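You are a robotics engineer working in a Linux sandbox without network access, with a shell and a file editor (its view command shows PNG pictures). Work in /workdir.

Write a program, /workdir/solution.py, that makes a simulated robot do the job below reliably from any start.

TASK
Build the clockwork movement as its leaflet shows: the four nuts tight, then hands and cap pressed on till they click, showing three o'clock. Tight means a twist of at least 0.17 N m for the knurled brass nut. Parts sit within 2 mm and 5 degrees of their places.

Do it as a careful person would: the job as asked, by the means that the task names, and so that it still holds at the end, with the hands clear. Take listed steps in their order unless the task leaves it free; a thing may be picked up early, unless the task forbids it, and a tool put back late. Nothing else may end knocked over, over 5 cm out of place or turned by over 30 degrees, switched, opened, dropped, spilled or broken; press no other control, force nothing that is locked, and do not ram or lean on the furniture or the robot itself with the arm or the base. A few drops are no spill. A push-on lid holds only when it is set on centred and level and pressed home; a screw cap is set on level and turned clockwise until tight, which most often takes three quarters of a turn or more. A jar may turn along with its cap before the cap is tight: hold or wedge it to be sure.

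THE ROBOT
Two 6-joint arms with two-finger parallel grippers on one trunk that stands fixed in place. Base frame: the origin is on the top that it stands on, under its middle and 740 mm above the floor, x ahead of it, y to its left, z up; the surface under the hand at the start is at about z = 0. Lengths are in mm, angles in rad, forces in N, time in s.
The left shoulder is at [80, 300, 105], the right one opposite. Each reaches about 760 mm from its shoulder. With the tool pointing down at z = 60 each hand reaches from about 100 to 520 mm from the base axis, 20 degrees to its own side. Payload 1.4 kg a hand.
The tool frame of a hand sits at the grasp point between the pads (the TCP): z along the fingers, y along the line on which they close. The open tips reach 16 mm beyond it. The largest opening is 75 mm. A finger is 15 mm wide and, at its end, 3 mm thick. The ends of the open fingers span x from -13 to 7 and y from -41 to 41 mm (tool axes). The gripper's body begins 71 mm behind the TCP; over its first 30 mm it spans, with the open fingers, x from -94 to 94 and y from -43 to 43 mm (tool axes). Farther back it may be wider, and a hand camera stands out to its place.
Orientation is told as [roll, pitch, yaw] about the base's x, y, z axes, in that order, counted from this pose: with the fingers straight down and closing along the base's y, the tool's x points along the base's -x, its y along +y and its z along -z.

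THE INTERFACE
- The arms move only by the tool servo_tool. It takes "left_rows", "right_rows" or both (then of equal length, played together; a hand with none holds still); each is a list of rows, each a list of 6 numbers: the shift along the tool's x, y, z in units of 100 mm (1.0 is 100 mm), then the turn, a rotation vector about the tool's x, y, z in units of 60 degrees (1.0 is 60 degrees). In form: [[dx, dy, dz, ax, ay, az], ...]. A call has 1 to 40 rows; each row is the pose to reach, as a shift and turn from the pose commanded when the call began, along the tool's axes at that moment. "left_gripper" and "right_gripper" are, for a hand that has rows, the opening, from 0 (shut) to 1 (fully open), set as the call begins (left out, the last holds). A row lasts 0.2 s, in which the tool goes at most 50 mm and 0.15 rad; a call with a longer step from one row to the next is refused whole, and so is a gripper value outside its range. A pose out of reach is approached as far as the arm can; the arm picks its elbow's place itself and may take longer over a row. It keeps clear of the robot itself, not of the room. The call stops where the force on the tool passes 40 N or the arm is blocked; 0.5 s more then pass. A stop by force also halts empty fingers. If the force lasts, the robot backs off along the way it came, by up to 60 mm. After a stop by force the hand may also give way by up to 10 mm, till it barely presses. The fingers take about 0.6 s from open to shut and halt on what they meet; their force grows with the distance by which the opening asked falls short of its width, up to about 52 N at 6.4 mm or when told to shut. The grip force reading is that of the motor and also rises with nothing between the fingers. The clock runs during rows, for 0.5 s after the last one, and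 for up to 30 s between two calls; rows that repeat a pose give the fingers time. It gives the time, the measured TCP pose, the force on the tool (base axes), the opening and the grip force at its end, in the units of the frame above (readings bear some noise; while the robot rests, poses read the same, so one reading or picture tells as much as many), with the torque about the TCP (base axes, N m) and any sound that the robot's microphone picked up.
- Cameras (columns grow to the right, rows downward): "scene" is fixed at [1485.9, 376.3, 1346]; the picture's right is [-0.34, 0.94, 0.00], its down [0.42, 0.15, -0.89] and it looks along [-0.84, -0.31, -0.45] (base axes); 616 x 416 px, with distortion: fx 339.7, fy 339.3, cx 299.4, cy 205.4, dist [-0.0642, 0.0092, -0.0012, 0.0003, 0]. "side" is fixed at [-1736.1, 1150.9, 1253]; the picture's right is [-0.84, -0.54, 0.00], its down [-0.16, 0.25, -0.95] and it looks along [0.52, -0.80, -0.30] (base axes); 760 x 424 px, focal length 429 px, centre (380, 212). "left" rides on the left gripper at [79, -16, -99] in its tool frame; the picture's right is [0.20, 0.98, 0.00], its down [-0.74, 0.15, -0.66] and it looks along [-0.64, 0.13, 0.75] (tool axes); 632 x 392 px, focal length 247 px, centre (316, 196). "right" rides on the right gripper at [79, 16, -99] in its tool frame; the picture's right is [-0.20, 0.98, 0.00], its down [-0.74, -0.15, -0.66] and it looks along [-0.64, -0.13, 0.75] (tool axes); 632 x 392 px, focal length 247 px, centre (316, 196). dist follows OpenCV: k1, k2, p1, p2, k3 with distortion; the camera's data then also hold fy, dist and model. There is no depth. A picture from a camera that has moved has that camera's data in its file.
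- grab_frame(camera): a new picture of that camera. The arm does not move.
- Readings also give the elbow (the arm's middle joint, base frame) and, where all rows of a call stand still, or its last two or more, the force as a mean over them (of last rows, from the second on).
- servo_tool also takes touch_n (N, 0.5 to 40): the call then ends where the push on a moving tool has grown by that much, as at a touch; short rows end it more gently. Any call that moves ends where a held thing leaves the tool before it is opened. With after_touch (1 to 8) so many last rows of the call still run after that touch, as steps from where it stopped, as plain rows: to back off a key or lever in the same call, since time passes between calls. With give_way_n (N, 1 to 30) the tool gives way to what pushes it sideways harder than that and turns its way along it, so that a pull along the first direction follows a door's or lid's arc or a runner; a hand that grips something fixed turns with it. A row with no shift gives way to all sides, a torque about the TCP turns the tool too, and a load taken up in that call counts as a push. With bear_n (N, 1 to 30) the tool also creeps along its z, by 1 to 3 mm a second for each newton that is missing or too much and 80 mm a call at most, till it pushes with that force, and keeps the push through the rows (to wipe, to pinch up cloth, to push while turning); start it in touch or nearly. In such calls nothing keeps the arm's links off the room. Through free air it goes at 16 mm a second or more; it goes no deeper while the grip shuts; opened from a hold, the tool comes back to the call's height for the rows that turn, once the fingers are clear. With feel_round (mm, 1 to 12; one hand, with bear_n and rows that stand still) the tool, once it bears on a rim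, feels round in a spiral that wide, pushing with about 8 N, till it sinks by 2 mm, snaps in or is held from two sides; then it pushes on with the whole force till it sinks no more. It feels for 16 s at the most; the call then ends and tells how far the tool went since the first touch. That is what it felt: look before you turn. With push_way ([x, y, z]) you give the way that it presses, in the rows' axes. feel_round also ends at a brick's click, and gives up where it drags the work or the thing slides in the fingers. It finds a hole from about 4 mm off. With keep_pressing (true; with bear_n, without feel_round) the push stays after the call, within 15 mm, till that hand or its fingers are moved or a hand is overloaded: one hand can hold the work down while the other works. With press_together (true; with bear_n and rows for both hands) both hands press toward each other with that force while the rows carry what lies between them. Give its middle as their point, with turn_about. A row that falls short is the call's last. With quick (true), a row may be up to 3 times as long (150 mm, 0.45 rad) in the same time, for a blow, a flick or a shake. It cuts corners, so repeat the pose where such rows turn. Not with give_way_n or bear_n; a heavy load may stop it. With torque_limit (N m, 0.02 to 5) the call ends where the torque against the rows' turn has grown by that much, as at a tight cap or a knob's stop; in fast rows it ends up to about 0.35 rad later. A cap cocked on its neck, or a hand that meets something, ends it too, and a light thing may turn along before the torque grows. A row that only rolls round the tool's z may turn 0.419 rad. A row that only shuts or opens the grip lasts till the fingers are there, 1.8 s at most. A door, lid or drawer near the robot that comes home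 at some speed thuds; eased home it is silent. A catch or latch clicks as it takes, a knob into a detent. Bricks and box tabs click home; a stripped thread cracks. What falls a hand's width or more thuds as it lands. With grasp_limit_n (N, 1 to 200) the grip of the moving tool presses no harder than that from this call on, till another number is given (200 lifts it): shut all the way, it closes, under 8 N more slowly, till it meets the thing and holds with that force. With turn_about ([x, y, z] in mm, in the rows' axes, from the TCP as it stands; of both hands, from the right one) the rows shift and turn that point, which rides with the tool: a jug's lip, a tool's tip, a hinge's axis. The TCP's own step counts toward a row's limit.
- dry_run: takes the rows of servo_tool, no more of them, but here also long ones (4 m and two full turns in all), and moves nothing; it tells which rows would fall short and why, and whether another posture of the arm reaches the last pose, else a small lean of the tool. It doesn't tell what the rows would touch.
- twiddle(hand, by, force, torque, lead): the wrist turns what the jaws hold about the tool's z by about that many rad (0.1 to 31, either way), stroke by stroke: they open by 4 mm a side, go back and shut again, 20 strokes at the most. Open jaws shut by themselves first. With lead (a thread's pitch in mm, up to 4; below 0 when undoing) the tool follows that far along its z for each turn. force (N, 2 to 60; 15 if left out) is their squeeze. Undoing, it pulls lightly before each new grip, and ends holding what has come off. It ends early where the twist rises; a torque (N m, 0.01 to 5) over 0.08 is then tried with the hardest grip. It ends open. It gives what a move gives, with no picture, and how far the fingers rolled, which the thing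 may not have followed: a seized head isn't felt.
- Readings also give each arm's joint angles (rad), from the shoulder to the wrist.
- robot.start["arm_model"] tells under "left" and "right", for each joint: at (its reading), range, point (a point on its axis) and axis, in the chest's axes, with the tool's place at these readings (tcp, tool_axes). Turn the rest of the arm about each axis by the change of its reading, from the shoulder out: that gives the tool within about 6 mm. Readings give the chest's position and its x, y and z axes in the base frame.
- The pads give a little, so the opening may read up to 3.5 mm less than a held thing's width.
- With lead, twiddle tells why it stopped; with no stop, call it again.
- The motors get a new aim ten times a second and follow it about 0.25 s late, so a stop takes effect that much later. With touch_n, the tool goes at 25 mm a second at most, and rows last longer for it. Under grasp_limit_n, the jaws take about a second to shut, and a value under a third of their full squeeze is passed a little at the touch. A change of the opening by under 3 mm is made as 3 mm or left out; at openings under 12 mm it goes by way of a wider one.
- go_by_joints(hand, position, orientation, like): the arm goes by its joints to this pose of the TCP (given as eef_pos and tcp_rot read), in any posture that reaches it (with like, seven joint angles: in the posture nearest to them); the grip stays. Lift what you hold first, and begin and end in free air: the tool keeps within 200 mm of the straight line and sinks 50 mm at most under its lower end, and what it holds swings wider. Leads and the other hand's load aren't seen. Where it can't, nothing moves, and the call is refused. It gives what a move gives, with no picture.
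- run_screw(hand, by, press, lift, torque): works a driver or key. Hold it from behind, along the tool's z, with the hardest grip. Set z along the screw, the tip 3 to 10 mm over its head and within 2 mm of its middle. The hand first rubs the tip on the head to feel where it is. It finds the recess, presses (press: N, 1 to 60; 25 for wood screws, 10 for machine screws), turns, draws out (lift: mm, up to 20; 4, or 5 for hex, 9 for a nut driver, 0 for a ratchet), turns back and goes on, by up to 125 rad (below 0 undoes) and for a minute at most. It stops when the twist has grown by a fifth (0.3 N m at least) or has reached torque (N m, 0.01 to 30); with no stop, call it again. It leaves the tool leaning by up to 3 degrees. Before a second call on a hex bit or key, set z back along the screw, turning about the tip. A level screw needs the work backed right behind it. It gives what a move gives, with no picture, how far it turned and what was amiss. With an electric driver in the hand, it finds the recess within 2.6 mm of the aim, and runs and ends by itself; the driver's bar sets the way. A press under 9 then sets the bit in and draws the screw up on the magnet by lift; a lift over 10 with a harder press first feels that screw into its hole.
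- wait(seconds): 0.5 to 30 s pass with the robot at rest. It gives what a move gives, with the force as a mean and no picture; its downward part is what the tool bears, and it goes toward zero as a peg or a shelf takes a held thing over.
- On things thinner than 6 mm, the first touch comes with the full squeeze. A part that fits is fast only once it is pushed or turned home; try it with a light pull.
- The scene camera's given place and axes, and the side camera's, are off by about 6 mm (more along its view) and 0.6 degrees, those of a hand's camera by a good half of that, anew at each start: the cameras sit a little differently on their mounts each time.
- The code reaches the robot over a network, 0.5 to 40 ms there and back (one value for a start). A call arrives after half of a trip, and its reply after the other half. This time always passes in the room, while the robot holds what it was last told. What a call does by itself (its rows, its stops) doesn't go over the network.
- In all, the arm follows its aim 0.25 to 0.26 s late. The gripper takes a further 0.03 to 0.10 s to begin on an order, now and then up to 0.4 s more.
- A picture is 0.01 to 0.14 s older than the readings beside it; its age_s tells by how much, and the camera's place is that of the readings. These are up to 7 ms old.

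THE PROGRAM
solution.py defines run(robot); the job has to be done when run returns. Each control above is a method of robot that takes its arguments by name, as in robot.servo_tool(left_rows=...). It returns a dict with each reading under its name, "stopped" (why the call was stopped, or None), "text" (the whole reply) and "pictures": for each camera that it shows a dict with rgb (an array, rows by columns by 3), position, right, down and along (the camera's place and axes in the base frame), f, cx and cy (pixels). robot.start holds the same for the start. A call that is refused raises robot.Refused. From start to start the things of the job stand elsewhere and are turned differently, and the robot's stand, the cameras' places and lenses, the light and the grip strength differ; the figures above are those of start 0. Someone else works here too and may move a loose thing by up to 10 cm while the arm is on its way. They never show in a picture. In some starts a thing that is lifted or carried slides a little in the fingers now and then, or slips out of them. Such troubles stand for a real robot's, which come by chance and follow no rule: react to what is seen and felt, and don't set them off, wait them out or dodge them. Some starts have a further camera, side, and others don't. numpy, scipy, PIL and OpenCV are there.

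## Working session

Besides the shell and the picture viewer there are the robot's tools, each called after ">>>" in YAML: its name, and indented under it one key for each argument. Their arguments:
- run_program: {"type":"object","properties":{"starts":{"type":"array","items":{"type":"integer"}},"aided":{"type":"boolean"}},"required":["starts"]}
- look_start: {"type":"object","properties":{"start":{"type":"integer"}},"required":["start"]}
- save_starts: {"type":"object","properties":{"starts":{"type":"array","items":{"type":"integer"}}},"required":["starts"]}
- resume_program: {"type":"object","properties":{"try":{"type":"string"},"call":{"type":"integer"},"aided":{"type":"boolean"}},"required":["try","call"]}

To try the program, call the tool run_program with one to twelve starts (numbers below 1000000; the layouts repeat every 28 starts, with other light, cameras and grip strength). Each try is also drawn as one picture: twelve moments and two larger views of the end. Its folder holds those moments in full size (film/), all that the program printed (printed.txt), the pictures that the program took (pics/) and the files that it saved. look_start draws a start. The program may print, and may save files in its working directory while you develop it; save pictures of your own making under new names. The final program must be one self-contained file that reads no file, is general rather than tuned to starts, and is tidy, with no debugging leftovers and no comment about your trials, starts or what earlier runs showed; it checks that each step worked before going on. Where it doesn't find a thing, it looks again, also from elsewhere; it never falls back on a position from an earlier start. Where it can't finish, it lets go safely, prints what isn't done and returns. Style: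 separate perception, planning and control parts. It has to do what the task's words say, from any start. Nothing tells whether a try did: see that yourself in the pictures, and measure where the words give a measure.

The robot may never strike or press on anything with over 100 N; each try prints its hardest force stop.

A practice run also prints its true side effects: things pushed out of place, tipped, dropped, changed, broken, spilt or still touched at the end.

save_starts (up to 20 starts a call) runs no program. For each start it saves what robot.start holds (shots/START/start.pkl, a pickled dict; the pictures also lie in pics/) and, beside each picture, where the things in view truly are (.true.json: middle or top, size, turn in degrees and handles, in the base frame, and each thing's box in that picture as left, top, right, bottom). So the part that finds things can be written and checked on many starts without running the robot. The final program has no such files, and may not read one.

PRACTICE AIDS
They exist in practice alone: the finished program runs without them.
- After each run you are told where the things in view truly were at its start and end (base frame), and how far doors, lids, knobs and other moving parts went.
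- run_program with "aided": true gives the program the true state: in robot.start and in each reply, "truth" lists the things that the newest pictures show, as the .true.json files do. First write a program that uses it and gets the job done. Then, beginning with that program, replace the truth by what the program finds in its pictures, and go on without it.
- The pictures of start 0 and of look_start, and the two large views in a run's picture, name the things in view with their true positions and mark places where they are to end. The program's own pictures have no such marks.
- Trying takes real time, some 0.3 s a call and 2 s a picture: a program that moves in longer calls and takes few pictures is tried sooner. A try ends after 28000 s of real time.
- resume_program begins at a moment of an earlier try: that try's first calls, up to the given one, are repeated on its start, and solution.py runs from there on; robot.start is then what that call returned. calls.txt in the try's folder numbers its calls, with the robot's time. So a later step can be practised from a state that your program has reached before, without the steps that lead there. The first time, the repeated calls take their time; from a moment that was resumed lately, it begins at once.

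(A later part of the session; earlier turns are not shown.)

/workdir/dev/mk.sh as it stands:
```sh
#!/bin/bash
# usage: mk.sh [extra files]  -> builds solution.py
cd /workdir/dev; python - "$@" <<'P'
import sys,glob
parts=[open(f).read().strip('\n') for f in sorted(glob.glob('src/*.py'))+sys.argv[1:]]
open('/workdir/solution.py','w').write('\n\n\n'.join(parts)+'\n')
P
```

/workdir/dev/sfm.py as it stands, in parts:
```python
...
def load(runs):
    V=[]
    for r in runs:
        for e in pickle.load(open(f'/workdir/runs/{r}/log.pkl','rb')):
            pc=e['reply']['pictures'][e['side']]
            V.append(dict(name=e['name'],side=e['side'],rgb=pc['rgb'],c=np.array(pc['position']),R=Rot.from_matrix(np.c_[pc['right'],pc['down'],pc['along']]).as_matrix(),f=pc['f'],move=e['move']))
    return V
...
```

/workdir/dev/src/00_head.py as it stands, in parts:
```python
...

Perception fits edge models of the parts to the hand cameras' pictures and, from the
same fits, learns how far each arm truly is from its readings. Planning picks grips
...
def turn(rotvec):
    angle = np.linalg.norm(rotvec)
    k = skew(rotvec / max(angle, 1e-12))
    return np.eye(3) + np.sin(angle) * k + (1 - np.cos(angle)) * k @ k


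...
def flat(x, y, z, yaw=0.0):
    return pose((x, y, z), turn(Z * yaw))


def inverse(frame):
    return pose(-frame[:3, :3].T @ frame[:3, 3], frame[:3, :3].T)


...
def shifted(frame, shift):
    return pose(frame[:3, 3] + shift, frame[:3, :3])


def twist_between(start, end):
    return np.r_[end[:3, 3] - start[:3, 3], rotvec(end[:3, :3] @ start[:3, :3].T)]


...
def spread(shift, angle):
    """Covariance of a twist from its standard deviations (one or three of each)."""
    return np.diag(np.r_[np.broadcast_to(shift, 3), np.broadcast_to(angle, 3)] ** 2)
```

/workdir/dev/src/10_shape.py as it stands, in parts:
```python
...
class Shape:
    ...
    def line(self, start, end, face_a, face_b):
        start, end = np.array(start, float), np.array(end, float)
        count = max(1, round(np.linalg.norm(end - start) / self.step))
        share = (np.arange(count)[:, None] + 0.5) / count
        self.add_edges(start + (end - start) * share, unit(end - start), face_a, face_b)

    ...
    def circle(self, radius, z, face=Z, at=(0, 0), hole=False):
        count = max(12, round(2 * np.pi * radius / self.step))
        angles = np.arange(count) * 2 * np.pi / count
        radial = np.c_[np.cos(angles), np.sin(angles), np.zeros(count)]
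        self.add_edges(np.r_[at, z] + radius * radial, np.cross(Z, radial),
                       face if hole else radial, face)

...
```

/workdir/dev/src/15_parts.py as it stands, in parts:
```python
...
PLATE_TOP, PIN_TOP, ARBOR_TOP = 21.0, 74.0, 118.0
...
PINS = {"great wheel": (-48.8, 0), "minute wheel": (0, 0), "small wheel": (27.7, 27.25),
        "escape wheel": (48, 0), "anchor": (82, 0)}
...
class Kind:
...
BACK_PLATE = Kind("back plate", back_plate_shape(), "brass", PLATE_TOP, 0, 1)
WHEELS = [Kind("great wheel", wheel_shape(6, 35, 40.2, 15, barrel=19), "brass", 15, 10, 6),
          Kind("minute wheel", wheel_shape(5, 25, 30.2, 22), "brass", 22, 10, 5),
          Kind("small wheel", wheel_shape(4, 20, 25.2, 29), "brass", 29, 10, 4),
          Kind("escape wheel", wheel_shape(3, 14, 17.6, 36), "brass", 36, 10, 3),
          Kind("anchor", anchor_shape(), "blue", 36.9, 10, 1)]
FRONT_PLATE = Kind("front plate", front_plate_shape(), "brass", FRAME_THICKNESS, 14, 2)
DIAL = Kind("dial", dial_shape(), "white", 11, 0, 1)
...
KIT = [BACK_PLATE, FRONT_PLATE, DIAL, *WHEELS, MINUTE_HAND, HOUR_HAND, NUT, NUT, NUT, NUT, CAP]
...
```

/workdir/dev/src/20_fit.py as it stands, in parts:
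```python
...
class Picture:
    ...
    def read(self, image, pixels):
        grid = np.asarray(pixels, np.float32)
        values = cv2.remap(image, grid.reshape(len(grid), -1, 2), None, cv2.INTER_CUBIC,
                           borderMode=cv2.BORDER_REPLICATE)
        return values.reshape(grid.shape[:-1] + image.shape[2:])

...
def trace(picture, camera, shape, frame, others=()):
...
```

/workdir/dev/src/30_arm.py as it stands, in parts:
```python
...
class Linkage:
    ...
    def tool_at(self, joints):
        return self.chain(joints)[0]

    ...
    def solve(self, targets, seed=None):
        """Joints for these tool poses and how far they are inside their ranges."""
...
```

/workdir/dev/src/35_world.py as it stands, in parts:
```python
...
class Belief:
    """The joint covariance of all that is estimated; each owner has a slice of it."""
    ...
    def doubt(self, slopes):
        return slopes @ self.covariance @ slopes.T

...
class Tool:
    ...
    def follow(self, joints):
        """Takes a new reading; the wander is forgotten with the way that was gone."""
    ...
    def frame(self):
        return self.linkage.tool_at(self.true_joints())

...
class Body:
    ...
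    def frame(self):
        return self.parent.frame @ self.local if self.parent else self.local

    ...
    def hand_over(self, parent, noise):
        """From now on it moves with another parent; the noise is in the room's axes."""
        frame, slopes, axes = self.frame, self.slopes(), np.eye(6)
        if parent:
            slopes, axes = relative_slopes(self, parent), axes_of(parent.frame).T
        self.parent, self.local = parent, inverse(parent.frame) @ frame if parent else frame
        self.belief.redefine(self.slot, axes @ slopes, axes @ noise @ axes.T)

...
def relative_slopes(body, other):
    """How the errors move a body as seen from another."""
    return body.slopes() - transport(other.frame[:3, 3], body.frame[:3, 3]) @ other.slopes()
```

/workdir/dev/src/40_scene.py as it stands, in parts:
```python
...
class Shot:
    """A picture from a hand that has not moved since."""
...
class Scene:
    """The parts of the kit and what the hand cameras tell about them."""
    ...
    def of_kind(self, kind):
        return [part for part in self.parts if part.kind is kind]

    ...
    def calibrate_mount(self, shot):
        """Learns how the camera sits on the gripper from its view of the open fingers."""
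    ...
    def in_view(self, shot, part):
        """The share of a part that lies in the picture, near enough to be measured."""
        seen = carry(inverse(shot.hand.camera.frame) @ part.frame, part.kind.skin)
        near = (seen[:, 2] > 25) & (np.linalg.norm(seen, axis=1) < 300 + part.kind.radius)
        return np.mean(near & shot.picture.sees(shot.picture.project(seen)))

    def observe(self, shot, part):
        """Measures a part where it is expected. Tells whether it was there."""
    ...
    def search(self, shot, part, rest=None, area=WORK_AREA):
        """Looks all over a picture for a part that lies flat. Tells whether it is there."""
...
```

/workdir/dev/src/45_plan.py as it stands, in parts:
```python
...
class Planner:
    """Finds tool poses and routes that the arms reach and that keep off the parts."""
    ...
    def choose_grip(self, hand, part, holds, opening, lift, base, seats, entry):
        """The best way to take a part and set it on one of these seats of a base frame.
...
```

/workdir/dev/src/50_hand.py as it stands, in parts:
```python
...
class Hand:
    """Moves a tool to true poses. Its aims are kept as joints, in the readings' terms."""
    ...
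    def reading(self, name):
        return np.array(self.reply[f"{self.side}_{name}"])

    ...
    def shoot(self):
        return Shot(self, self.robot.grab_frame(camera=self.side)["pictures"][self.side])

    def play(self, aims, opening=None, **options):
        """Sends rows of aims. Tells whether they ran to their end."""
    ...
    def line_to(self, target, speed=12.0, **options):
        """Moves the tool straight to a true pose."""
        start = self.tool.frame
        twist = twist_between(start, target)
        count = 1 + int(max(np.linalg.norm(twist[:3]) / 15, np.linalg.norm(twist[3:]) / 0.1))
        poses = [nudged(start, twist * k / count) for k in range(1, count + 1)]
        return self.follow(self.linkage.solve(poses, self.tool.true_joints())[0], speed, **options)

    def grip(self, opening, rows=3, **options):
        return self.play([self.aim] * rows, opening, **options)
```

```bash
cd /workdir/dev; sed -i '/own = np.c_\[carry(base/d' src/45_plan.py; cat > hook.py <<'P'

# ---------------------------------------------------------------- development harness
import pickle, time, sys, glob, traceback
np.set_printoptions(precision=2, suppress=True, linewidth=220)
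class Spy:
    def __init__(s, robot, n=0):
        s._r = robot; s.start = robot.start; s.Refused = robot.Refused; s.n = n; s.log = []
    def __getattr__(s, name):
        f = getattr(s._r, name)
        def call(**kw):
            r = f(**kw); s.n += 1
            s.log.append((s.n, name, kw, {k: v for k, v in r.items() if k != 'pictures'}))
            return r
        return call
class _P(pickle.Pickler):
    def persistent_id(s, o):
        if isinstance(o, Spy): return ('robot', '')
        if isinstance(o, Kind): return ('kind', o.name)
        if isinstance(o, (Shot,)): return ('none', '')
        if isinstance(o, dict) and 'pictures' in o: return ('reply', {k: v for k, v in o.items() if k != 'pictures'})
        if isinstance(o, type) and globals().get(o.__name__) is o and o.__module__ == Kind.__module__: return ('class', o.__name__)
def _new(c): return object.__new__(c)
def _red(s, o):
    if type(o).__module__ == Kind.__module__ and hasattr(o, '__dict__') and not isinstance(o, type): return (object.__new__, (type(o),), o.__dict__)
    return NotImplemented
_P.reducer_override = _red
def save_state(job, name):
    with open('ck_%s.pkl' % name, 'wb') as f: _P(f).dump((job.robot.n, job))
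    log('CKPT', name, 'call', job.robot.n)
def load_state(path, robot):
    spy = Spy(robot) if robot else None
    class U(pickle.Unpickler):
        def persistent_load(s, p):
            return {'robot': lambda: spy, 'kind': lambda: [k for k in KIT if k.name == p[1]][0], 'none': lambda: None, 'reply': lambda: p[1], 'class': lambda: globals()[p[1]]}[p[0]]()
    n, job = U(open(path, 'rb')).load()
    if spy: spy.n = n
    return job
_LOG = []
def log(*a):
    _LOG.append(' '.join(str(x) for x in a))
    with open('log.txt', 'a') as f: f.write(_LOG[-1] + '\n')
def tw(t): return '[%5.1f %5.1f %5.1f |%5.1f %5.1f %5.1f]' % (*t[:3], *np.degrees(t[3:]))
def overlay_shot(scene, shot, name):
    im = cv2.resize(shot.picture.rgb, None, fx=2, fy=2, interpolation=cv2.INTER_CUBIC); cam = shot.hand.camera.frame
    for k, p in enumerate(scene.known):
        o = trace(shot.picture, cam, p.kind.shape, p.frame, [(q.kind.shape, q.frame) for q in scene.known if q is not p and np.linalg.norm(q.frame[:3, 3] - p.frame[:3, 3]) < q.kind.bulk + p.kind.bulk + 50])
        for x, y in np.rint(o.pixels * 2 + 0.5).astype(int): im[y, x] = im[y, x - 1] = im[y - 1, x] = [(0, 255, 255), (255, 0, 255), (0, 255, 0), (255, 0, 0)][scene.parts.index(p) % 4]
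    cv2.imwrite(name + '.jpg', im[::-1, ::-1, ::-1], [cv2.IMWRITE_JPEG_QUALITY, 92])
def finish(job):
    pickle.dump(job.robot.log, open('calls.pkl', 'wb'))
P
cat > x_job.py <<'P'
LOOKOUTS = {"left": [(0, 0.3, 1.35, 1.3, 1.57, 0), (0.35, -0.35, 1.9, 1.4, 1.45, 0.2), (0.5, -0.3, 1.85, 1.2, 1.3, 1.25),
                     (0.15, 0.2, 1.35, 1.4, 1.2, 0.65), (-0.15, -0.05, 1.75, 1.05, 1.2, 0.75)],
            "right": [(0, 0.3, 1.35, 1.3, 1.57, 0), (0.05, -0.3, 1.85, 1.35, 1.6, 0), (0.2, -0.4, 1.95, 1.3, 1.6, -1.45),
                      (0.9, -0.1, 1.6, 1.4, 1.65, -0.15), (0.85, 0.05, 1.7, 1.05, 1.25, 1.7)]}
PARK = (0, -0.35, 1.9, 1.4, 1.5, 0)
class Job:
    def __init__(self, robot):
        self.robot, self.belief = robot, Belief()
        self.hands = {side: Hand(robot, side, self.belief) for side in ("left", "right")}
        self.scene = Scene(self.belief)
        self.planner = Planner(self.scene)
        self.plate = self.scene.parts[0]
        for side, hand in self.hands.items():
            self.scene.calibrate_mount(Shot(hand, robot.start["pictures"][side]))

    def look(self, hand, wanted=(), only=None):
        shot, scene, msg, seen = hand.shoot(), self.scene, [], []
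        for part in sorted(scene.known, key=lambda p: -p.kind.radius):
            if scene.in_view(shot, part) > 0.3 and (only is None or part in only):
                before = part.local
                ok = scene.observe(shot, part)
                msg.append('%s%s %.2f/%d/%.0f' % ('' if ok else '!!', part.kind.name[:6], part.last[0].support, part.last[0].count, part.last[1]))
                if ok: seen.append(part)
        for part in scene.parts:
            if not part.sightings and part.kind in wanted and scene.search(shot, part):
                msg.append('+' + part.kind.name); seen.append(part)
        log('  look', self.robot.n, hand.side, ' | '.join(msg))
        overlay_shot(scene, shot, 'o%03d' % self.robot.n)
        return seen

    def survey(self):
        for side in ('left', 'right'):
            hand = self.hands[side]
            for k, posture in enumerate(LOOKOUTS[side]):
                hand.follow([np.array(posture)], opening=0 if k else 75)
                if k:
                    self.look(hand, [BACK_PLATE] + WHEELS * (self.plate.sightings > 0) if side == 'left' else [BACK_PLATE, FRONT_PLATE, DIAL] + KIT[8:] * (k > 1))
            hand.follow([np.array(PARK)])

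    def travel(self, hand, target, opening=None):
        goal, margin = hand.linkage.solve(target)
        route = self.planner.route(hand, goal, hand.opening if opening is None else opening)
        ok = hand.follow(route, opening=opening)
        log('  travel', self.robot.n, ok, 'margin %.2f spare %.1f' % (margin, self.planner.spare), tw(twist_between(target, hand.tool.frame)))

    def settle(self, hand, target, n=3):
        for _ in range(n):
            hand.line_to(target)
            log('  settle', self.robot.n, tw(twist_between(target, hand.tool.frame)), 'lag', (hand.aim - hand.tool.joints) * 1000, 'F', hand.reading('contact_force'))
def around(z, n=24): return [(np.array([0, 0, z]), h) for h in np.arange(n) * 2 * np.pi / n]
P
cat > x1.py <<'P'
def run(robot):
    job = Job(Spy(robot)); job.survey(); save_state(job, 'survey')
    hand = job.hands['left']; k = WHEELS[0]; part = job.scene.of_kind(k)[0]
    seats = [flat(*PINS[k.name], PLATE_TOP, a * 2 * np.pi / k.symmetry) for a in range(k.symmetry)]
    g = job.grip = job.planner.choose_grip(hand, part, around(36), 26, 32, job.plate.frame, seats, 61); log(g.note)
    job.travel(hand, shifted(part.frame @ g.tool, Z * 32), 30)
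    job.look(hand)
    job.settle(hand, shifted(part.frame @ g.tool, Z * 24), 4)
    job.look(hand)
    job.settle(hand, part.frame @ g.tool, 3)
    job.look(hand); log('tool err', tw(twist_between(part.frame @ g.tool, hand.tool.frame)))
    save_state(job, 'pre')
    before = hand.tool.frame
    hand.grip(0); log(hand.reply['text']); log('moved', tw(twist_between(before, hand.tool.frame)))
    part.hand_over(hand.tool, spread(1.0, 0.02)); hand.held = part
    job.settle(hand, shifted(hand.tool.frame, Z * 32), 1); log(hand.reply['text'])
    before = part.frame; job.look(hand); log('held change', tw(twist_between(before, part.frame)), 'in tool', tw(twist_between(inverse(g.tool), part.local)))
    save_state(job, 'lifted')
    seat = lambda z: shifted(job.plate.frame @ g.seat, Z * z) @ inverse(part.local)
    job.travel(hand, seat(65))
    job.look(hand); job.settle(hand, seat(58), 3); job.look(hand); log('err', tw(twist_between(shifted(job.plate.frame @ g.seat, Z * 58), part.frame)), np.sqrt(np.diag(job.belief.doubt(relative_slopes(part, job.plate)))) * [1, 1, 1, 57, 57, 57])
    save_state(job, 'hover')
    finish(job)
P
./mk.sh hook.py x_job.py x1.py
```

```text
(no output)
```

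>>> run_program:
  starts: [8]
  aided: true

```text
start 8: the program ran to its end; ended at 69 s after 40 calls; force stops 0; side effects: movement great is still touched; picture: runs/010_start8/film.png
truly, at the start (base frame, mm): clock back plate middle [331.0, 100.0, 59.0], turned -90.0 degrees; great wheel middle [238.0, 297.0, 37.0], turned -87.0 degrees; minute wheel middle [332.0, 350.0, 37.0], turned -87.0 degrees; small wheel middle [337.0, 256.0, 37.0], turned -87.0 degrees; escape wheel middle [418.0, 352.0, 37.0], turned -87.0 degrees; blue steel anchor middle [422.0, 262.0, 37.0], turned -87.0 degrees; clock front plate middle [336.0, -269.0, 21.0], turned -77.0 degrees; clock dial middle [396.0, -93.0, 6.0], turned -82.0 degrees; knurled brass nut middle [109.0, -14.0, 7.0], turned -77.0 degrees; knurled brass nut middle [183.0, -99.0, 7.0], turned -111.0 degrees; knurled brass nut middle [130.0, -138.0, 7.0], turned -72.0 degrees; knurled brass nut middle [179.0, -178.0, 7.0], turned -66.0 degrees; short hour hand middle [225.0, -105.0, 5.0], turned -84.0 degrees; long minute hand middle [238.0, -30.0, 4.0], turned -87.0 degrees; domed brass cap middle [196.0, 49.0, 6.0], turned -92.0 degrees; peg board middle [322.0, 302.0, 15.0], turned -87.0 degrees
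truly, at the end (base frame, mm): clock back plate middle [331.0, 100.0, 59.0], turned -90.0 degrees; great wheel middle [281.0, 99.0, 106.0], turned -150.0 degrees; minute wheel middle [332.0, 350.0, 37.0], turned -87.0 degrees; small wheel middle [337.0, 256.0, 37.0], turned -87.0 degrees; escape wheel middle [418.0, 352.0, 37.0], turned -87.0 degrees; blue steel anchor middle [422.0, 262.0, 37.0], turned -87.0 degrees; clock front plate middle [336.0, -269.0, 21.0], turned -77.0 degrees; clock dial middle [396.0, -93.0, 6.0], turned -82.0 degrees; knurled brass nut middle [109.0, -14.0, 7.0], turned -77.0 degrees; knurled brass nut middle [183.0, -99.0, 7.0], turned -111.0 degrees; knurled brass nut middle [130.0, -138.0, 7.0], turned -72.0 degrees; knurled brass nut middle [179.0, -178.0, 7.0], turned -66.0 degrees; short hour hand middle [225.0, -105.0, 5.0], turned -84.0 degrees; long minute hand middle [238.0, -30.0, 4.0], turned -87.0 degrees; domed brass cap middle [196.0, 49.0, 6.0], turned -92.0 degrees; plate rest middle [336.0, -269.0, 7.0], turned -77.0 degrees
```

```bash
cd /workdir/runs; cat $(ls -d 0* | tail -1)/log.txt; ls $(ls -d 0* | tail -1)
```

```text
  look 3 left +back plate
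  look 5 left back p 0.66/554/3 | +great wheel | +small wheel
  look 7 left back p 0.74/409/1 | great  0.81/146/2 | small  0.77/199/1 | +minute wheel | +escape wheel | +anchor
  look 9 left anchor 0.68/209/2 | minute 0.74/241/1 | small  0.77/194/1 | escape 0.63/154/2
  look 13 right +front plate | +dial
  look 15 right front  0.75/607/2 | +hour hand | +nut | +nut | +nut
  look 17 right back p 0.68/499/1 | front  0.72/219/1 | dial 0.77/178/2 | hour h 0.89/117/2 | nut 0.94/38/1 | +minute hand | +nut | +cap
  look 19 right back p 0.67/702/6 | minute 0.78/132/11 | hour h 0.81/116/4 | nut 0.84/98/2 | cap 0.81/34/2
CKPT survey call 20
{'gaps': array([48.9,  9.5]), 'tilt': np.float64(0.08), 'bound': np.float64(7.4)}
  travel 21 True margin 0.35 spare 2.0 [ -0.9  -0.8   0.3 | -0.2   0.7  -0.1]
  look 22 left back p 0.66/296/3 | great  0.68/339/0 | anchor 0.72/50/2 | minute 0.62/199/1 | small  0.71/178/1
  settle 23 [ -1.1   0.6  -0.8 |  0.1   0.1   0.5] lag [ 1.24 -4.    4.79 -6.37  5.12 -2.77] F [ 1.  -0.4  0.2]
  settle 24 [ -1.1   0.8  -1.6 |  0.2   0.3   0.0] lag [ 2.08 -0.04 -4.42 -3.44  0.43 -2.36] F [-0.7 -1.2 -1. ]
  settle 25 [  1.3   0.1   0.7 |  0.1  -0.4   0.0] lag [ 1.82 -0.42 -2.6   0.32 -0.26 -2.34] F [ 0.7 -0.5 -0.3]
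  settle 26 [  0.9   0.3   0.1 |  0.0  -0.2   0.1] lag [ 2.96  1.05  4.25  3.31 -0.85 -3.27] F [-0.4 -0.7  0. ]
  look 27 left back p 0.65/254/3 | great  0.69/335/1 | anchor 0.74/51/3 | minute 0.61/189/1 | small  0.73/180/1
  settle 28 [ -1.4   0.2   0.5 |  0.1   0.2  -0.0] lag [ 3.31  4.45  4.79 -5.41 -1.99 -1.85] F [-0.2  0.5  0. ]
  settle 29 [ -0.6  -0.0  -0.8 |  0.1   0.4  -0.1] lag [ 0.78 -0.23  4.28 -5.64 -4.44 -0.29] F [-0.5  0.7  0.2]
  settle 30 [ -0.2  -0.2  -0.5 | -0.1   0.2  -0.0] lag [-0.06 -6.05  3.1  -4.86 -2.49  1.07] F [ 0.2 -0.1  0.3]
  look 31 left back p 0.64/209/3 | great  0.66/296/1 | minute 0.59/103/1 | small  0.74/114/1
tool err [ -0.2  -0.0  -0.5 | -0.1   0.1   0.0]
CKPT pre call 31
time_s: 60.0
left_eef_pos: [236.7, 297.5, 62.2]
left_tcp_rot: [-0.012, -0.129, 0.328]
left_contact_force: [0.1, 0.6, 0.7]
left_mean force: [0.35, 0.42, 1.01]
left_moment: [0.02, 0.0, -0.01]
left_width: 11.8
left_finger_force: 51.0
left_joint angles: [-0.035, -0.305, 0.0, 2.318, 1.002, 1.595, 0.291]
left_elbow: [1.2, 298.1, 357.0]
right_eef_pos: [244.6, -292.8, 177.2]
right_tcp_rot: [0.052, -0.237, 0.021]
right_contact_force: [0.3, 0.7, 0.5]
right_mean force: [0.31, 0.33, 0.21]
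right_moment: [0.0, -0.01, 0.01]
right_width: 0.0
right_finger_force: 38.8
right_joint angles: [-0.007, -0.354, 0.0, 1.89, 1.37, 1.511, -0.028]
right_elbow: [-11.1, -299.0, 352.9]
left joints allow a turn about the tool's z of: [2.618, -1.92]
chest position: [0.0, -0.0, 104.9]
chest axes: [[1.0, 0.0, 0.0], [0.0, 1.0, 0.0], [0.0, 0.0, 1.0]]
head pan, tilt: [0.117, 1.072]
moved [  0.1  -0.6  -0.1 |  0.0  -0.1  -0.0]
  settle 33 [  1.6   0.2  -1.8 | -0.0   0.0   0.1] lag [ -2.07 -13.02  -6.04   8.85  -2.56  -3.16] F [ 0.6  0.3 -1.2]
time_s: 61.7
left_eef_pos: [238.2, 297.7, 92.5]
left_tcp_rot: [-0.012, -0.129, 0.33]
left_contact_force: [0.6, 0.3, -1.2]
left_moment: [-0.01, -0.02, -0.02]
left_width: 11.8
left_finger_force: 50.8
left_joint angles: [-0.035, -0.316, 0.0, 2.204, 1.126, 1.595, 0.293]
left_elbow: [-2.1, 298.0, 356.1]
right_eef_pos: [244.6, -292.8, 177.2]
right_tcp_rot: [0.052, -0.237, 0.021]
right_contact_force: [0.5, -0.4, -0.5]
right_moment: [0.0, 0.01, 0.0]
right_width: 0.0
right_finger_force: 39.1
right_joint angles: [-0.007, -0.354, 0.0, 1.89, 1.37, 1.511, -0.028]
right_elbow: [-11.1, -299.0, 352.9]
left joints allow a turn about the tool's z of: [2.618, -1.92]
chest position: [0.0, -0.0, 104.9]
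chest axes: [[1.0, 0.0, 0.0], [0.0, 1.0, 0.0], [0.0, 0.0, 1.0]]
head pan, tilt: [0.117, 1.072]
  look 34 left back p 0.66/272/1 | great  0.64/266/17 | anchor 0.66/157/2 | small  0.69/191/1
held change [ -0.4  -0.5  -0.2 |  0.3   0.1  -4.4] in tool [  0.3   0.4  -0.3 | -0.1  -0.1   4.5]
CKPT lifted call 34
  travel 35 True margin 0.22 spare 0.5 [ -0.8   1.4  -0.9 |  0.3   0.6   0.0]
  look 36 left back p 0.65/463/5 | minute 0.80/132/11 | hour h 0.83/112/1 | great  0.68/265/3 | anchor 0.69/215/2 | small  0.68/194/1 | cap 0.78/67/1
  settle 37 [  0.0  -0.1  -0.6 |  0.1   0.2  -0.0] lag [  5.73 -13.42   8.24  -9.     3.03   2.8 ] F [-0.2  0.5 -2. ]
  settle 38 [ -0.5  -0.2  -1.1 |  0.1  -0.0  -0.2] lag [  3.41 -12.85   3.19  -4.32   2.27   4.16] F [ 2.2 -1.4 -1. ]
  settle 39 [ -0.0   0.0  -1.0 | -0.0   0.1  -0.0] lag [  2.47 -13.08  -3.8   -1.05   3.34   5.49] F [ 0.5 -0.4 -1.9]
  look 40 left back p 0.65/484/4 | dial 0.77/106/5 | minute 0.79/132/6 | hour h 0.85/113/1 | great  0.68/265/1 | anchor 0.74/213/0 | small  0.66/194/1 | cap 0.80/52/0
err [ -0.4  -0.4  -1.2 | -0.0   0.1  -0.3] [0.31 0.25 0.46 0.24 0.24 0.21]
CKPT hover call 40
calls.pkl
calls.txt
ck_hover.pkl
ck_lifted.pkl
ck_pre.pkl
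ck_survey.pkl
film
film.png
log.txt
o003.jpg
o005.jpg
o007.jpg
o009.jpg
o013.jpg
o015.jpg
o017.jpg
o019.jpg
o022.jpg
o027.jpg
o031.jpg
o034.jpg
o036.jpg
o040.jpg
pics
printed.txt
solution.py
```

View /workdir/runs/010_start8/o040.jpg

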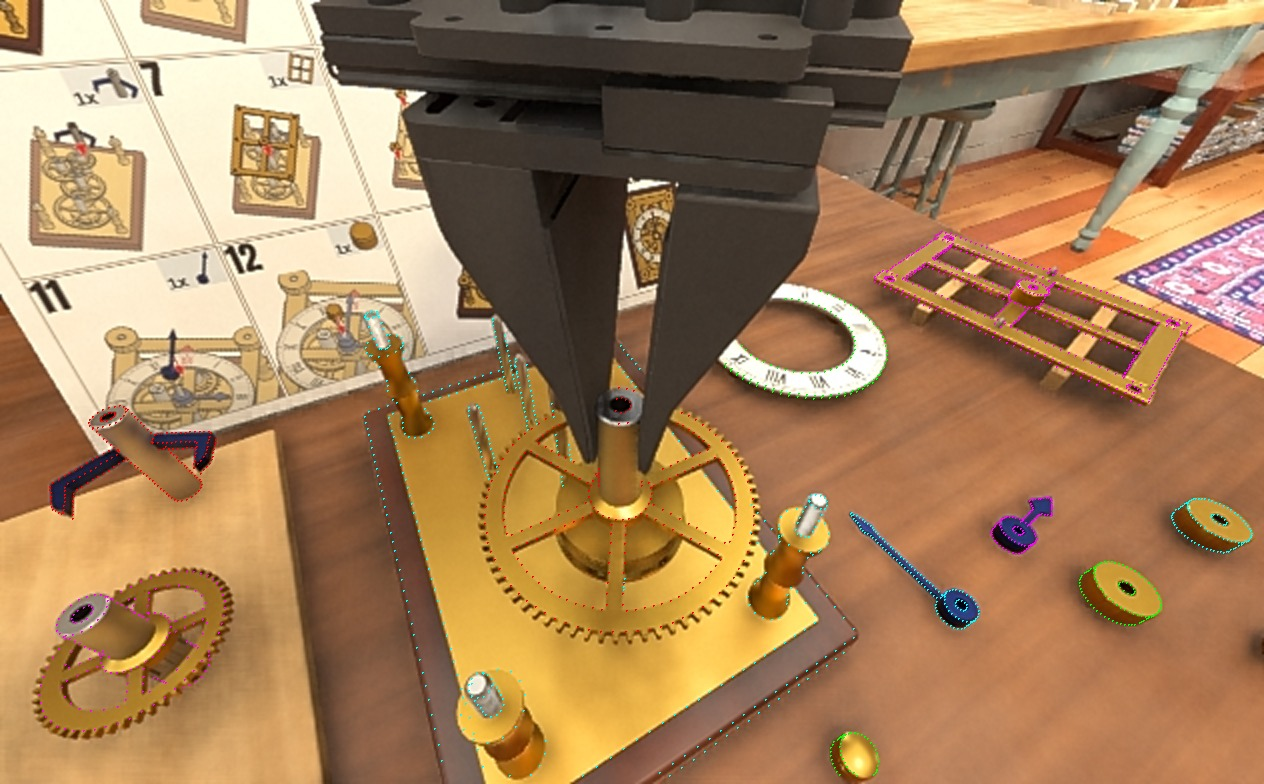

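```bash
cd /workdir/dev; cat > x2.py <<'P'
def run(robot):
    job = load_state('/workdir/runs/010_start8/ck_hover.pkl', robot); hand = job.hands['left']; part = hand.held; g = job.grip
    log(list(robot.start.keys()))
    place = lambda z, dx=0, dy=0: shifted(job.plate.frame @ g.seat, (dx, dy, z))
    seat = lambda *a: place(*a) @ inverse(part.local)
    def rep(tag):
        log(tag, job.robot.n, 't %.1f' % hand.reply['time_s'], tw(twist_between(place(0), part.frame)), 'F', hand.reading('contact_force'), 'lag', (hand.aim - hand.tool.joints) * 1000, hand.reply['stopped'], [k for k in hand.reply if 'sound' in k or 'heard' in k])
    for dx, dy in ((0, 3.5), (0, 2.5), (0, 1.7), (0, 1.0)):
        for _ in range(2): hand.line_to(seat(57, dx, dy))
        rep('above')
        hand.line_to(seat(42, dx, dy), 4, touch_n=5); rep('down')
        if dy == 3.5:
            log(hand.reply['text'][:700])
        hand.line_to(seat(57, dx, dy)); rep('up')
    for _ in range(2): hand.line_to(seat(57))
    hand.line_to(seat(42), 4, touch_n=5); rep('down')
    hand.line_to(seat(20), 5, touch_n=5); rep('down')
    hand.line_to(seat(-10), 5, touch_n=5); rep('down')
    job.look(hand); rep('look')
    hand.grip(26); rep('open')
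    part.hand_over(job.plate, spread(0.7, 0.01)); hand.held = None
    hand.line_to(shifted(hand.tool.frame, Z * 35)); job.look(hand); rep('end')
    save_state(job, 'w1')
    finish(job)
P
./mk.sh hook.py x_job.py x2.py; cat > lg.sh <<'P'
#!/bin/bash
cd /workdir/runs; d=$(ls -dt 0* | head -1); echo $d; cat $d/log.txt
P
chmod +x lg.sh; tail -5 ../runs/010_start8/calls.txt
```

```text
36 65.6 s grab_frame
37 67.1 s servo_tool
38 68.2 s servo_tool
39 69.4 s servo_tool
40 69.4 s grab_frame
```

>>> resume_program:
  try: "010_start8"
  call: 40

```text
start 8: the program ran to its end; ended at 98 s after 25 calls; force stops 0; side effects: none; picture: runs/011_start8/film.png
truly, at the start (base frame, mm): clock back plate middle [331.0, 100.0, 59.0], turned -90.0 degrees; great wheel middle [238.0, 297.0, 37.0], turned -87.0 degrees; minute wheel middle [332.0, 350.0, 37.0], turned -87.0 degrees; small wheel middle [337.0, 256.0, 37.0], turned -87.0 degrees; escape wheel middle [418.0, 352.0, 37.0], turned -87.0 degrees; blue steel anchor middle [422.0, 262.0, 37.0], turned -87.0 degrees; clock front plate middle [336.0, -269.0, 21.0], turned -77.0 degrees; clock dial middle [396.0, -93.0, 6.0], turned -82.0 degrees; knurled brass nut middle [109.0, -14.0, 7.0], turned -77.0 degrees; knurled brass nut middle [183.0, -99.0, 7.0], turned -111.0 degrees; knurled brass nut middle [130.0, -138.0, 7.0], turned -72.0 degrees; knurled brass nut middle [179.0, -178.0, 7.0], turned -66.0 degrees; short hour hand middle [225.0, -105.0, 5.0], turned -84.0 degrees; long minute hand middle [238.0, -30.0, 4.0], turned -87.0 degrees; domed brass cap middle [196.0, 49.0, 6.0], turned -92.0 degrees; peg board middle [322.0, 302.0, 15.0], turned -87.0 degrees
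truly, at the end (base frame, mm): clock back plate middle [331.0, 100.0, 59.0], turned -90.0 degrees; great wheel middle [250.0, 72.0, 46.0], turned -8.0 degrees; minute wheel middle [332.0, 350.0, 37.0], turned -87.0 degrees; small wheel middle [337.0, 256.0, 37.0], turned -87.0 degrees; escape wheel middle [418.0, 352.0, 37.0], turned -87.0 degrees; blue steel anchor middle [422.0, 262.0, 37.0], turned -87.0 degrees; clock front plate middle [336.0, -269.0, 21.0], turned -77.0 degrees; clock dial middle [396.0, -93.0, 6.0], turned -82.0 degrees; knurled brass nut middle [109.0, -14.0, 7.0], turned -77.0 degrees; knurled brass nut middle [183.0, -99.0, 7.0], turned -111.0 degrees; knurled brass nut middle [130.0, -138.0, 7.0], turned -72.0 degrees; knurled brass nut middle [179.0, -178.0, 7.0], turned -66.0 degrees; short hour hand middle [225.0, -105.0, 5.0], turned -84.0 degrees; long minute hand middle [238.0, -30.0, 4.0], turned -87.0 degrees; domed brass cap middle [196.0, 49.0, 6.0], turned -92.0 degrees; plate rest middle [336.0, -269.0, 7.0], turned -77.0 degrees
```

```bash
/workdir/dev/lg.sh
```

```text
011_start8
['stopped', 'text', 'time_s', 'left_eef_pos', 'left_tcp_rot', 'left_contact_force', 'left_moment', 'left_width', 'left_finger_force', 'left_joint angles', 'left_elbow', 'right_eef_pos', 'right_tcp_rot', 'right_contact_force', 'right_moment', 'right_width', 'right_finger_force', 'right_joint angles', 'right_elbow', 'chest position', 'chest axes', 'head pan, tilt', 'taken', 'pictures', 'arm_model']
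above 42 t 71.6 [ -0.3   3.7  56.5 | -0.1   0.1   0.1] F [ 0.2 -0.5 -2. ] lag [-0.9  -4.85 -8.36  3.26  5.88 -0.89] None []
down 43 t 72.8 [ -0.5   4.3  52.9 |  0.0   0.1  -0.0] F [-0.9 -0.6  0.3] lag [0. 0. 0. 0. 0. 0.] stopped in row 4 (left hand): the force on the tool changed by as much as was asked; the commanded pose now lies on the row's line, as far along as the tool got []
time_s: 72.8
left_eef_pos: [278.3, 97.2, 128.5]
left_tcp_rot: [-0.009, -0.134, -0.681]
left_contact_force: [-0.9, -0.6, 0.3]
left_moment: [-0.01, -0.02, 0.0]
left_width: 11.8
left_finger_force: 51.3
left_joint angles: [0.74, 0.141, 0.0, 1.646, 1.22, 1.571, 0.059]
left_elbow: [101.9, 262.2, 365.9]
right_eef_pos: [244.7, -292.8, 177.3]
right_tcp_rot: [0.053, -0.237, 0.021]
right_contact_force: [-0.4, 0.4, -0.5]
right_moment: [0.01, -0.01, 0.04]
right_width: 0.0
right_finger_force: 39.5
right_joint angles: [-0.007, -0.354, 0.0, 1.89, 1.37, 1.511, -0.028]
right_elbow: [-11.1, -298.9, 353.1]
left joints allow a turn about the tool's z of: [2.269, -2.094]
chest position: [0.0, -0.0, 104.9]
chest a
up 44 t 74.0 [  1.9   2.8  54.4 |  0.1  -0.2   0.0] F [-0.6  0.1 -1. ] lag [ 1.43 -2.21 -7.36 11.82 -2.86  1.59] None []
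above 46 t 76.2 [  0.8   3.4  57.6 |  0.2   0.1   0.1] F [-0.2  0.7 -3. ] lag [ 1.83 -9.14 -5.62  8.77 -6.83  1.68] None []
down 47 t 77.6 [ -0.8   4.1  53.0 | -0.0   0.1   0.1] F [-0.1 -0.9  1.2] lag [0. 0. 0. 0. 0. 0.] stopped in row 5 (left hand): the force on the tool changed by as much as was asked; the commanded pose now lies on the row's line, as far along as the tool got []
up 48 t 78.8 [ -0.5   2.0  54.0 | -0.1   0.0   0.0] F [-0.7  0.8 -3.3] lag [  0.59   4.79 -17.2   14.28   1.34  -1.45] None []
above 50 t 81.0 [  1.3   0.4  57.6 | -0.2  -0.1   0.0] F [-0.4 -0.7 -1.3] lag [ 1.62 -6.46 -1.38 12.04  5.43  2.26] None []
down 51 t 82.9 [ -0.7  -0.1  42.6 | -0.3  -0.0  -0.0] F [ 0.2  0.  -1.9] lag [-1.47 -4.29  0.58 10.54  8.19 -0.29] None []
up 52 t 84.2 [ -0.6   1.3  56.3 | -0.2   0.2   0.0] F [ 0.2  0.1 -1.8] lag [ -1.17  -0.02 -11.56  14.75  11.35  -2.19] None []
above 54 t 86.4 [ -0.4   1.4  57.5 |  0.1   0.1  -0.1] F [ 0.6  0.4 -1.1] lag [ 0.37 -0.59  0.07  5.98 10.66  4.41] None []
down 55 t 88.3 [ -0.1  -0.1  42.0 | -0.0   0.1  -0.0] F [ 0.1 -0.3 -1.5] lag [-1.34 -4.24  5.37  3.37 10.18  2.52] None []
up 56 t 89.7 [  1.1  -0.6  55.7 | -0.1  -0.2   0.2] F [-1.   0.4 -2.6] lag [-3.29 -8.8  -5.22 14.26  7.78 -3.86] None []
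down 59 t 93.2 [ -1.8   2.9  53.0 |  0.3   0.3   0.0] F [-1.6 -0.1 -1.6] lag [0. 0. 0. 0. 0. 0.] stopped in row 4 (left hand): the force on the tool changed by as much as was asked; the commanded pose now lies on the row's line, as far along as the tool got []
down 60 t 94.1 [ -2.9   2.8  53.1 |  0.1   0.1  -0.0] F [ 0.   0.8 -0.7] lag [0. 0. 0. 0. 0. 0.] stopped in row 2 (left hand): the force on the tool changed by as much as was asked; the commanded pose now lies on the row's line, as far along as the tool got []
down 61 t 95.1 [ -2.7   3.2  53.1 |  0.2   0.2   0.1] F [ 0.5 -1.  -1. ] lag [0. 0. 0. 0. 0. 0.] stopped in row 2 (left hand): the force on the tool changed by as much as was asked; the commanded pose now lies on the row's line, as far along as the tool got []
  look 62 left back p 0.63/460/2 | dial 0.76/104/2 | minute 0.79/132/5 | hour h 0.84/111/1 | great  0.65/266/2 | anchor 0.73/216/1 | small  0.63/196/0 | cap 0.79/67/0
look 62 t 95.1 [ -2.9   3.5  52.8 |  0.2   0.2  -0.1] F [ 0.5 -1.  -1. ] lag [0. 0. 0. 0. 0. 0.] stopped in row 2 (left hand): the force on the tool changed by as much as was asked; the commanded pose now lies on the row's line, as far along as the tool got []
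open 63 t 96.7 [ -2.7   5.9  53.1 |  0.8   0.3  -0.1] F [-0.7  1.9  2.2] lag [ 1.33 -2.58  3.42 -8.26 -6.24  2.25] None []
  look 65 left back p 0.60/526/3 | minute 0.81/132/4 | hour h 0.85/113/2 | !!great  0.06/345/3 | anchor 0.68/215/1 | small  0.67/195/1 | cap 0.78/44/1
end 65 t 98.4 [ -2.6   5.9  53.1 |  0.8   0.3  -0.1] F [-1.4  3.2 -1.3] lag [-0.39 -4.19  4.72 -1.12 -6.41  2.54] None []
CKPT w1 call 65
```

```bash
cd /workdir/dev; cat > x3.py <<'P'
def run(robot):
    job = load_state('/workdir/runs/010_start8/ck_hover.pkl', robot); hand = job.hands['left']; part = hand.held; g = job.grip
    hand.line_to(shifted(hand.tool.frame, Z * 25)); D = []; a0 = hand.aim.copy()
    def go(tag, aims):
        hand.play(aims); D.append((tag, hand.reply['time_s'], hand.aim - a0, hand.tool.joints - a0))
    sg = np.array([1, 1, 1, -1, 1, 1])
    for v in np.r_[0:22:2, 18:-22:-2, -18:12:2]: go('ramp', [a0 + sg * v * 1e-3])
    rng = np.random.default_rng(0)
    for k in range(24):
        a = a0 + rng.uniform(-18, 18, 6) * 1e-3; b = hand.aim
        go('step' if k < 12 else 'slow', [a] if k < 12 else list(np.linspace(b, a, 7)[1:]))
        if k % 4 == 0: go('rest', [a])
    pickle.dump(D, open('D.pkl', 'wb'))
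P
./mk.sh hook.py x_job.py x3.py
```

```text
(no output)
```

>>> resume_program:
  try: "010_start8"
  call: 40

```text
start 8: the program ran to its end; ended at 137 s after 77 calls; force stops 0; side effects: movement great is still touched; picture: runs/012_start8/film.png
truly, at the start (base frame, mm): clock back plate middle [331.0, 100.0, 59.0], turned -90.0 degrees; great wheel middle [238.0, 297.0, 37.0], turned -87.0 degrees; minute wheel middle [332.0, 350.0, 37.0], turned -87.0 degrees; small wheel middle [337.0, 256.0, 37.0], turned -87.0 degrees; escape wheel middle [418.0, 352.0, 37.0], turned -87.0 degrees; blue steel anchor middle [422.0, 262.0, 37.0], turned -87.0 degrees; clock front plate middle [336.0, -269.0, 21.0], turned -77.0 degrees; clock dial middle [396.0, -93.0, 6.0], turned -82.0 degrees; knurled brass nut middle [109.0, -14.0, 7.0], turned -77.0 degrees; knurled brass nut middle [183.0, -99.0, 7.0], turned -111.0 degrees; knurled brass nut middle [130.0, -138.0, 7.0], turned -72.0 degrees; knurled brass nut middle [179.0, -178.0, 7.0], turned -66.0 degrees; short hour hand middle [225.0, -105.0, 5.0], turned -84.0 degrees; long minute hand middle [238.0, -30.0, 4.0], turned -87.0 degrees; domed brass cap middle [196.0, 49.0, 6.0], turned -92.0 degrees; peg board middle [322.0, 302.0, 15.0], turned -87.0 degrees
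truly, at the end (base frame, mm): clock back plate middle [331.0, 100.0, 59.0], turned -90.0 degrees; great wheel middle [280.0, 97.0, 130.0], turned -151.0 degrees; minute wheel middle [332.0, 350.0, 37.0], turned -87.0 degrees; small wheel middle [337.0, 256.0, 37.0], turned -87.0 degrees; escape wheel middle [418.0, 352.0, 37.0], turned -87.0 degrees; blue steel anchor middle [422.0, 262.0, 37.0], turned -87.0 degrees; clock front plate middle [336.0, -269.0, 21.0], turned -77.0 degrees; clock dial middle [396.0, -93.0, 6.0], turned -82.0 degrees; knurled brass nut middle [109.0, -14.0, 7.0], turned -77.0 degrees; knurled brass nut middle [183.0, -99.0, 7.0], turned -111.0 degrees; knurled brass nut middle [130.0, -138.0, 7.0], turned -72.0 degrees; knurled brass nut middle [179.0, -178.0, 7.0], turned -66.0 degrees; short hour hand middle [225.0, -105.0, 5.0], turned -84.0 degrees; long minute hand middle [238.0, -30.0, 4.0], turned -87.0 degrees; domed brass cap middle [196.0, 49.0, 6.0], turned -92.0 degrees; plate rest middle [336.0, -269.0, 7.0], turned -77.0 degrees
```

```bash
cd /workdir/dev; cat > pl.py <<'P'
import numpy as np,cv2
def plot(series,W=540,H=400,title='',lines=True):
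    im=np.full((H,W,3),255,np.uint8); A=np.concatenate([np.c_[s[0],s[1]] for s in series]); lo,hi=A.min(0),A.max(0); hi=np.where(hi==lo,lo+1,hi)
    f=lambda x,y:(int(40+(x-lo[0])/(hi[0]-lo[0])*(W-50)),int(H-25-(y-lo[1])/(hi[1]-lo[1])*(H-45)))
    for ax in (0,1):
        st=10**np.floor(np.log10((hi-lo)[ax]/2.5)); st*= 5 if (hi-lo)[ax]/st>14 else 2 if (hi-lo)[ax]/st>8 else 1
        for v in np.arange(np.ceil(lo[ax]/st),hi[ax]/st+1e-9)*st:
            p,q=(f(v,lo[1]),f(v,hi[1])) if ax==0 else (f(lo[0],v),f(hi[0],v)); cv2.line(im,p,q,(215,215,215) if abs(v)>1e-9 else (130,130,130))
            cv2.putText(im,'%g'%round(v,6),(p[0]-8,H-8) if ax==0 else (1,p[1]+4),0,0.38,(0,0,0))
    for k,s in enumerate(series):
        c=[(200,0,0),(0,0,220),(0,150,0),(200,0,200),(0,160,200),(0,0,0)][k%6]; P=[f(*p) for p in zip(s[0],s[1])]
        for p in P: cv2.circle(im,p,2,c,-1)
        if lines: cv2.polylines(im,[np.array(P)],False,c,1,cv2.LINE_AA)
    cv2.putText(im,title,(45,14),0,0.5,(0,0,0)); return im
def grid(ims,n=3,out='/tmp/a.png'):
    while len(ims)%n: ims.append(ims[0]*0+255)
    cv2.imwrite(out,np.vstack([np.hstack(ims[i:i+n]) for i in range(0,len(ims),n)]))
P
cat > t5.py <<'P'
from pl import *; import pickle,glob
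D=pickle.load(open(sorted(glob.glob('../runs/*/D.pkl'))[-1],'rb'))
A=np.array([d[2] for d in D])*1e3; Q=np.array([d[3] for d in D])*1e3; n=np.arange(len(D))
grid([plot([(n,A[:,j]),(n,Q[:,j])],850,330,'j%d'%(j+1)) for j in range(6)],2)
P
python t5.py
```

```text
(no output)
```

View /tmp/a.png

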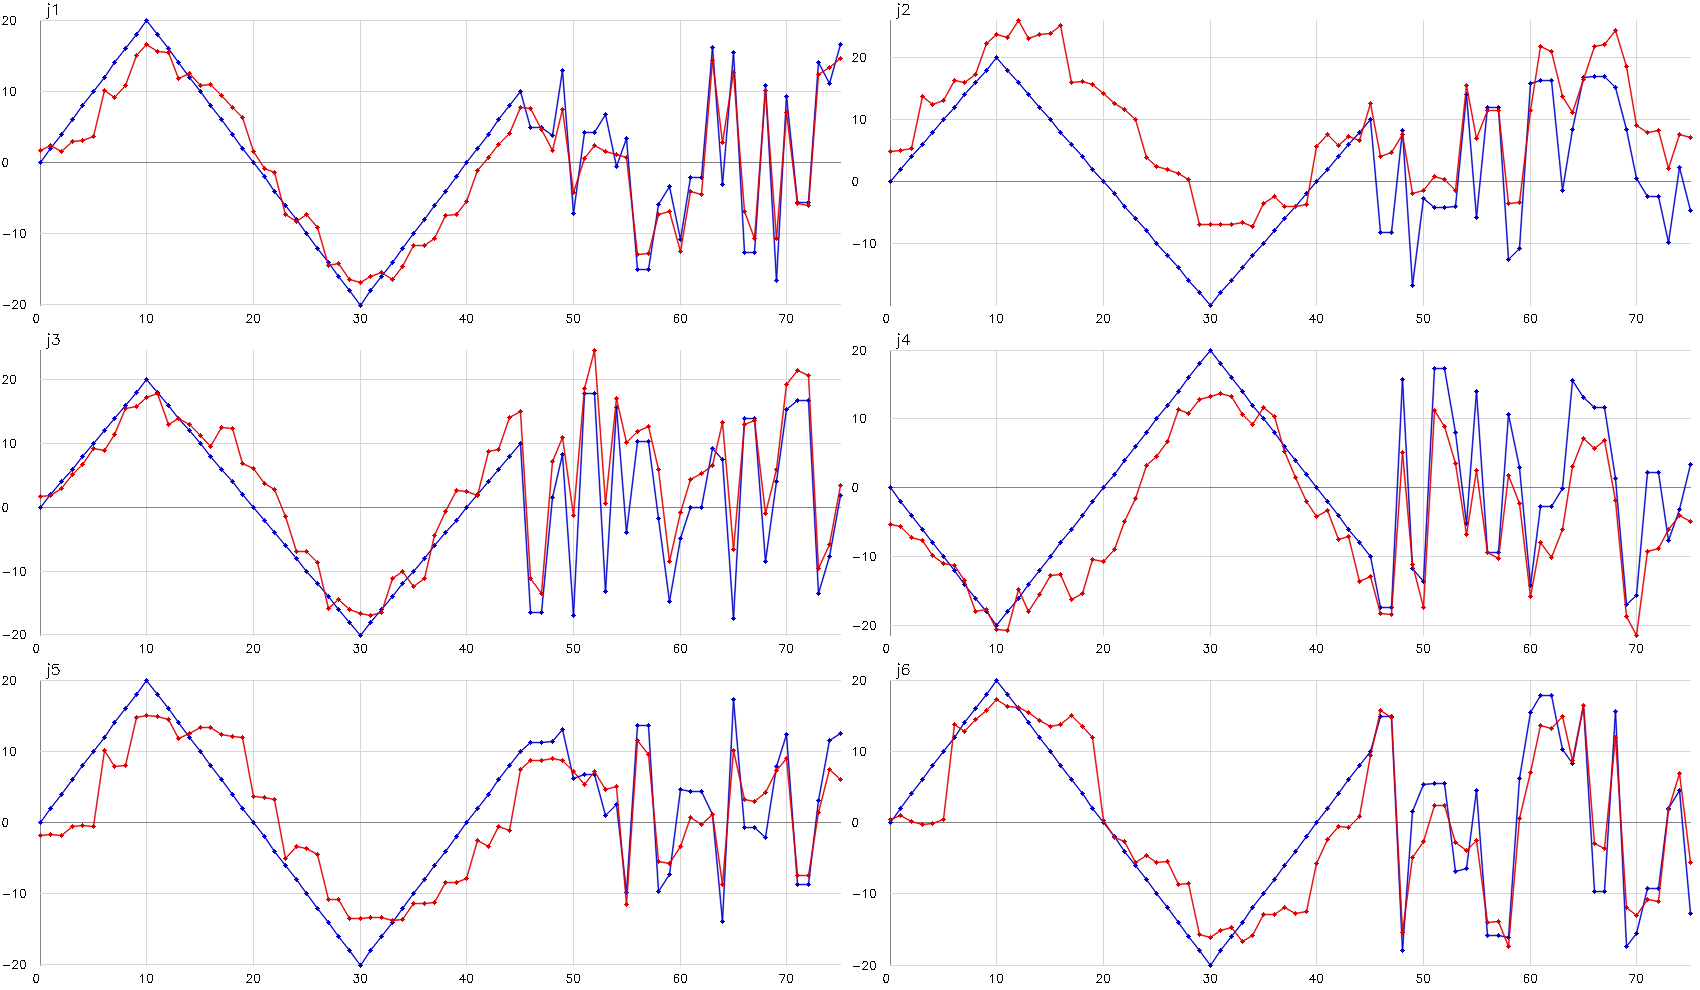

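```bash
cd /workdir/dev; cat > t6.py <<'P'
from use import *; from pl import plot,grid
exec(open('hook.py').read()); exec(open('x_job.py').read())
job=load_state('../runs/010_start8/ck_hover.pkl',None); h=job.hands['left']; L=h.linkage
D=pickle.load(open(sorted(glob.glob('../runs/*/D.pkl'))[-1],'rb'))
a0=L.solve(shifted(L.tool_at(h.aim),Z*25),h.aim)[0]; T0=L.tool_at(a0)
ax=np.kron(np.eye(2),turn(Z*np.arctan2(*(T0[:2,3]-L.base)[::-1]))).T
sc=np.array([1,1,1,1e3,1e3,1e3])
A=np.array([ax@twist_between(T0,L.tool_at(a0+d[2]))*sc for d in D]); Q=np.array([ax@twist_between(T0,L.tool_at(a0+d[3]))*sc for d in D]); n=np.arange(len(D))
grid([plot([(n,A[:,j]),(n,Q[:,j]),(n,Q[:,j]-A[:,j])],850,330,['radial','tangential','z','rot radial','rot tang','rot z'][j]) for j in (0,3,1,4,2,5)],2)
P
python t6.py
```

```text
(no output)
```

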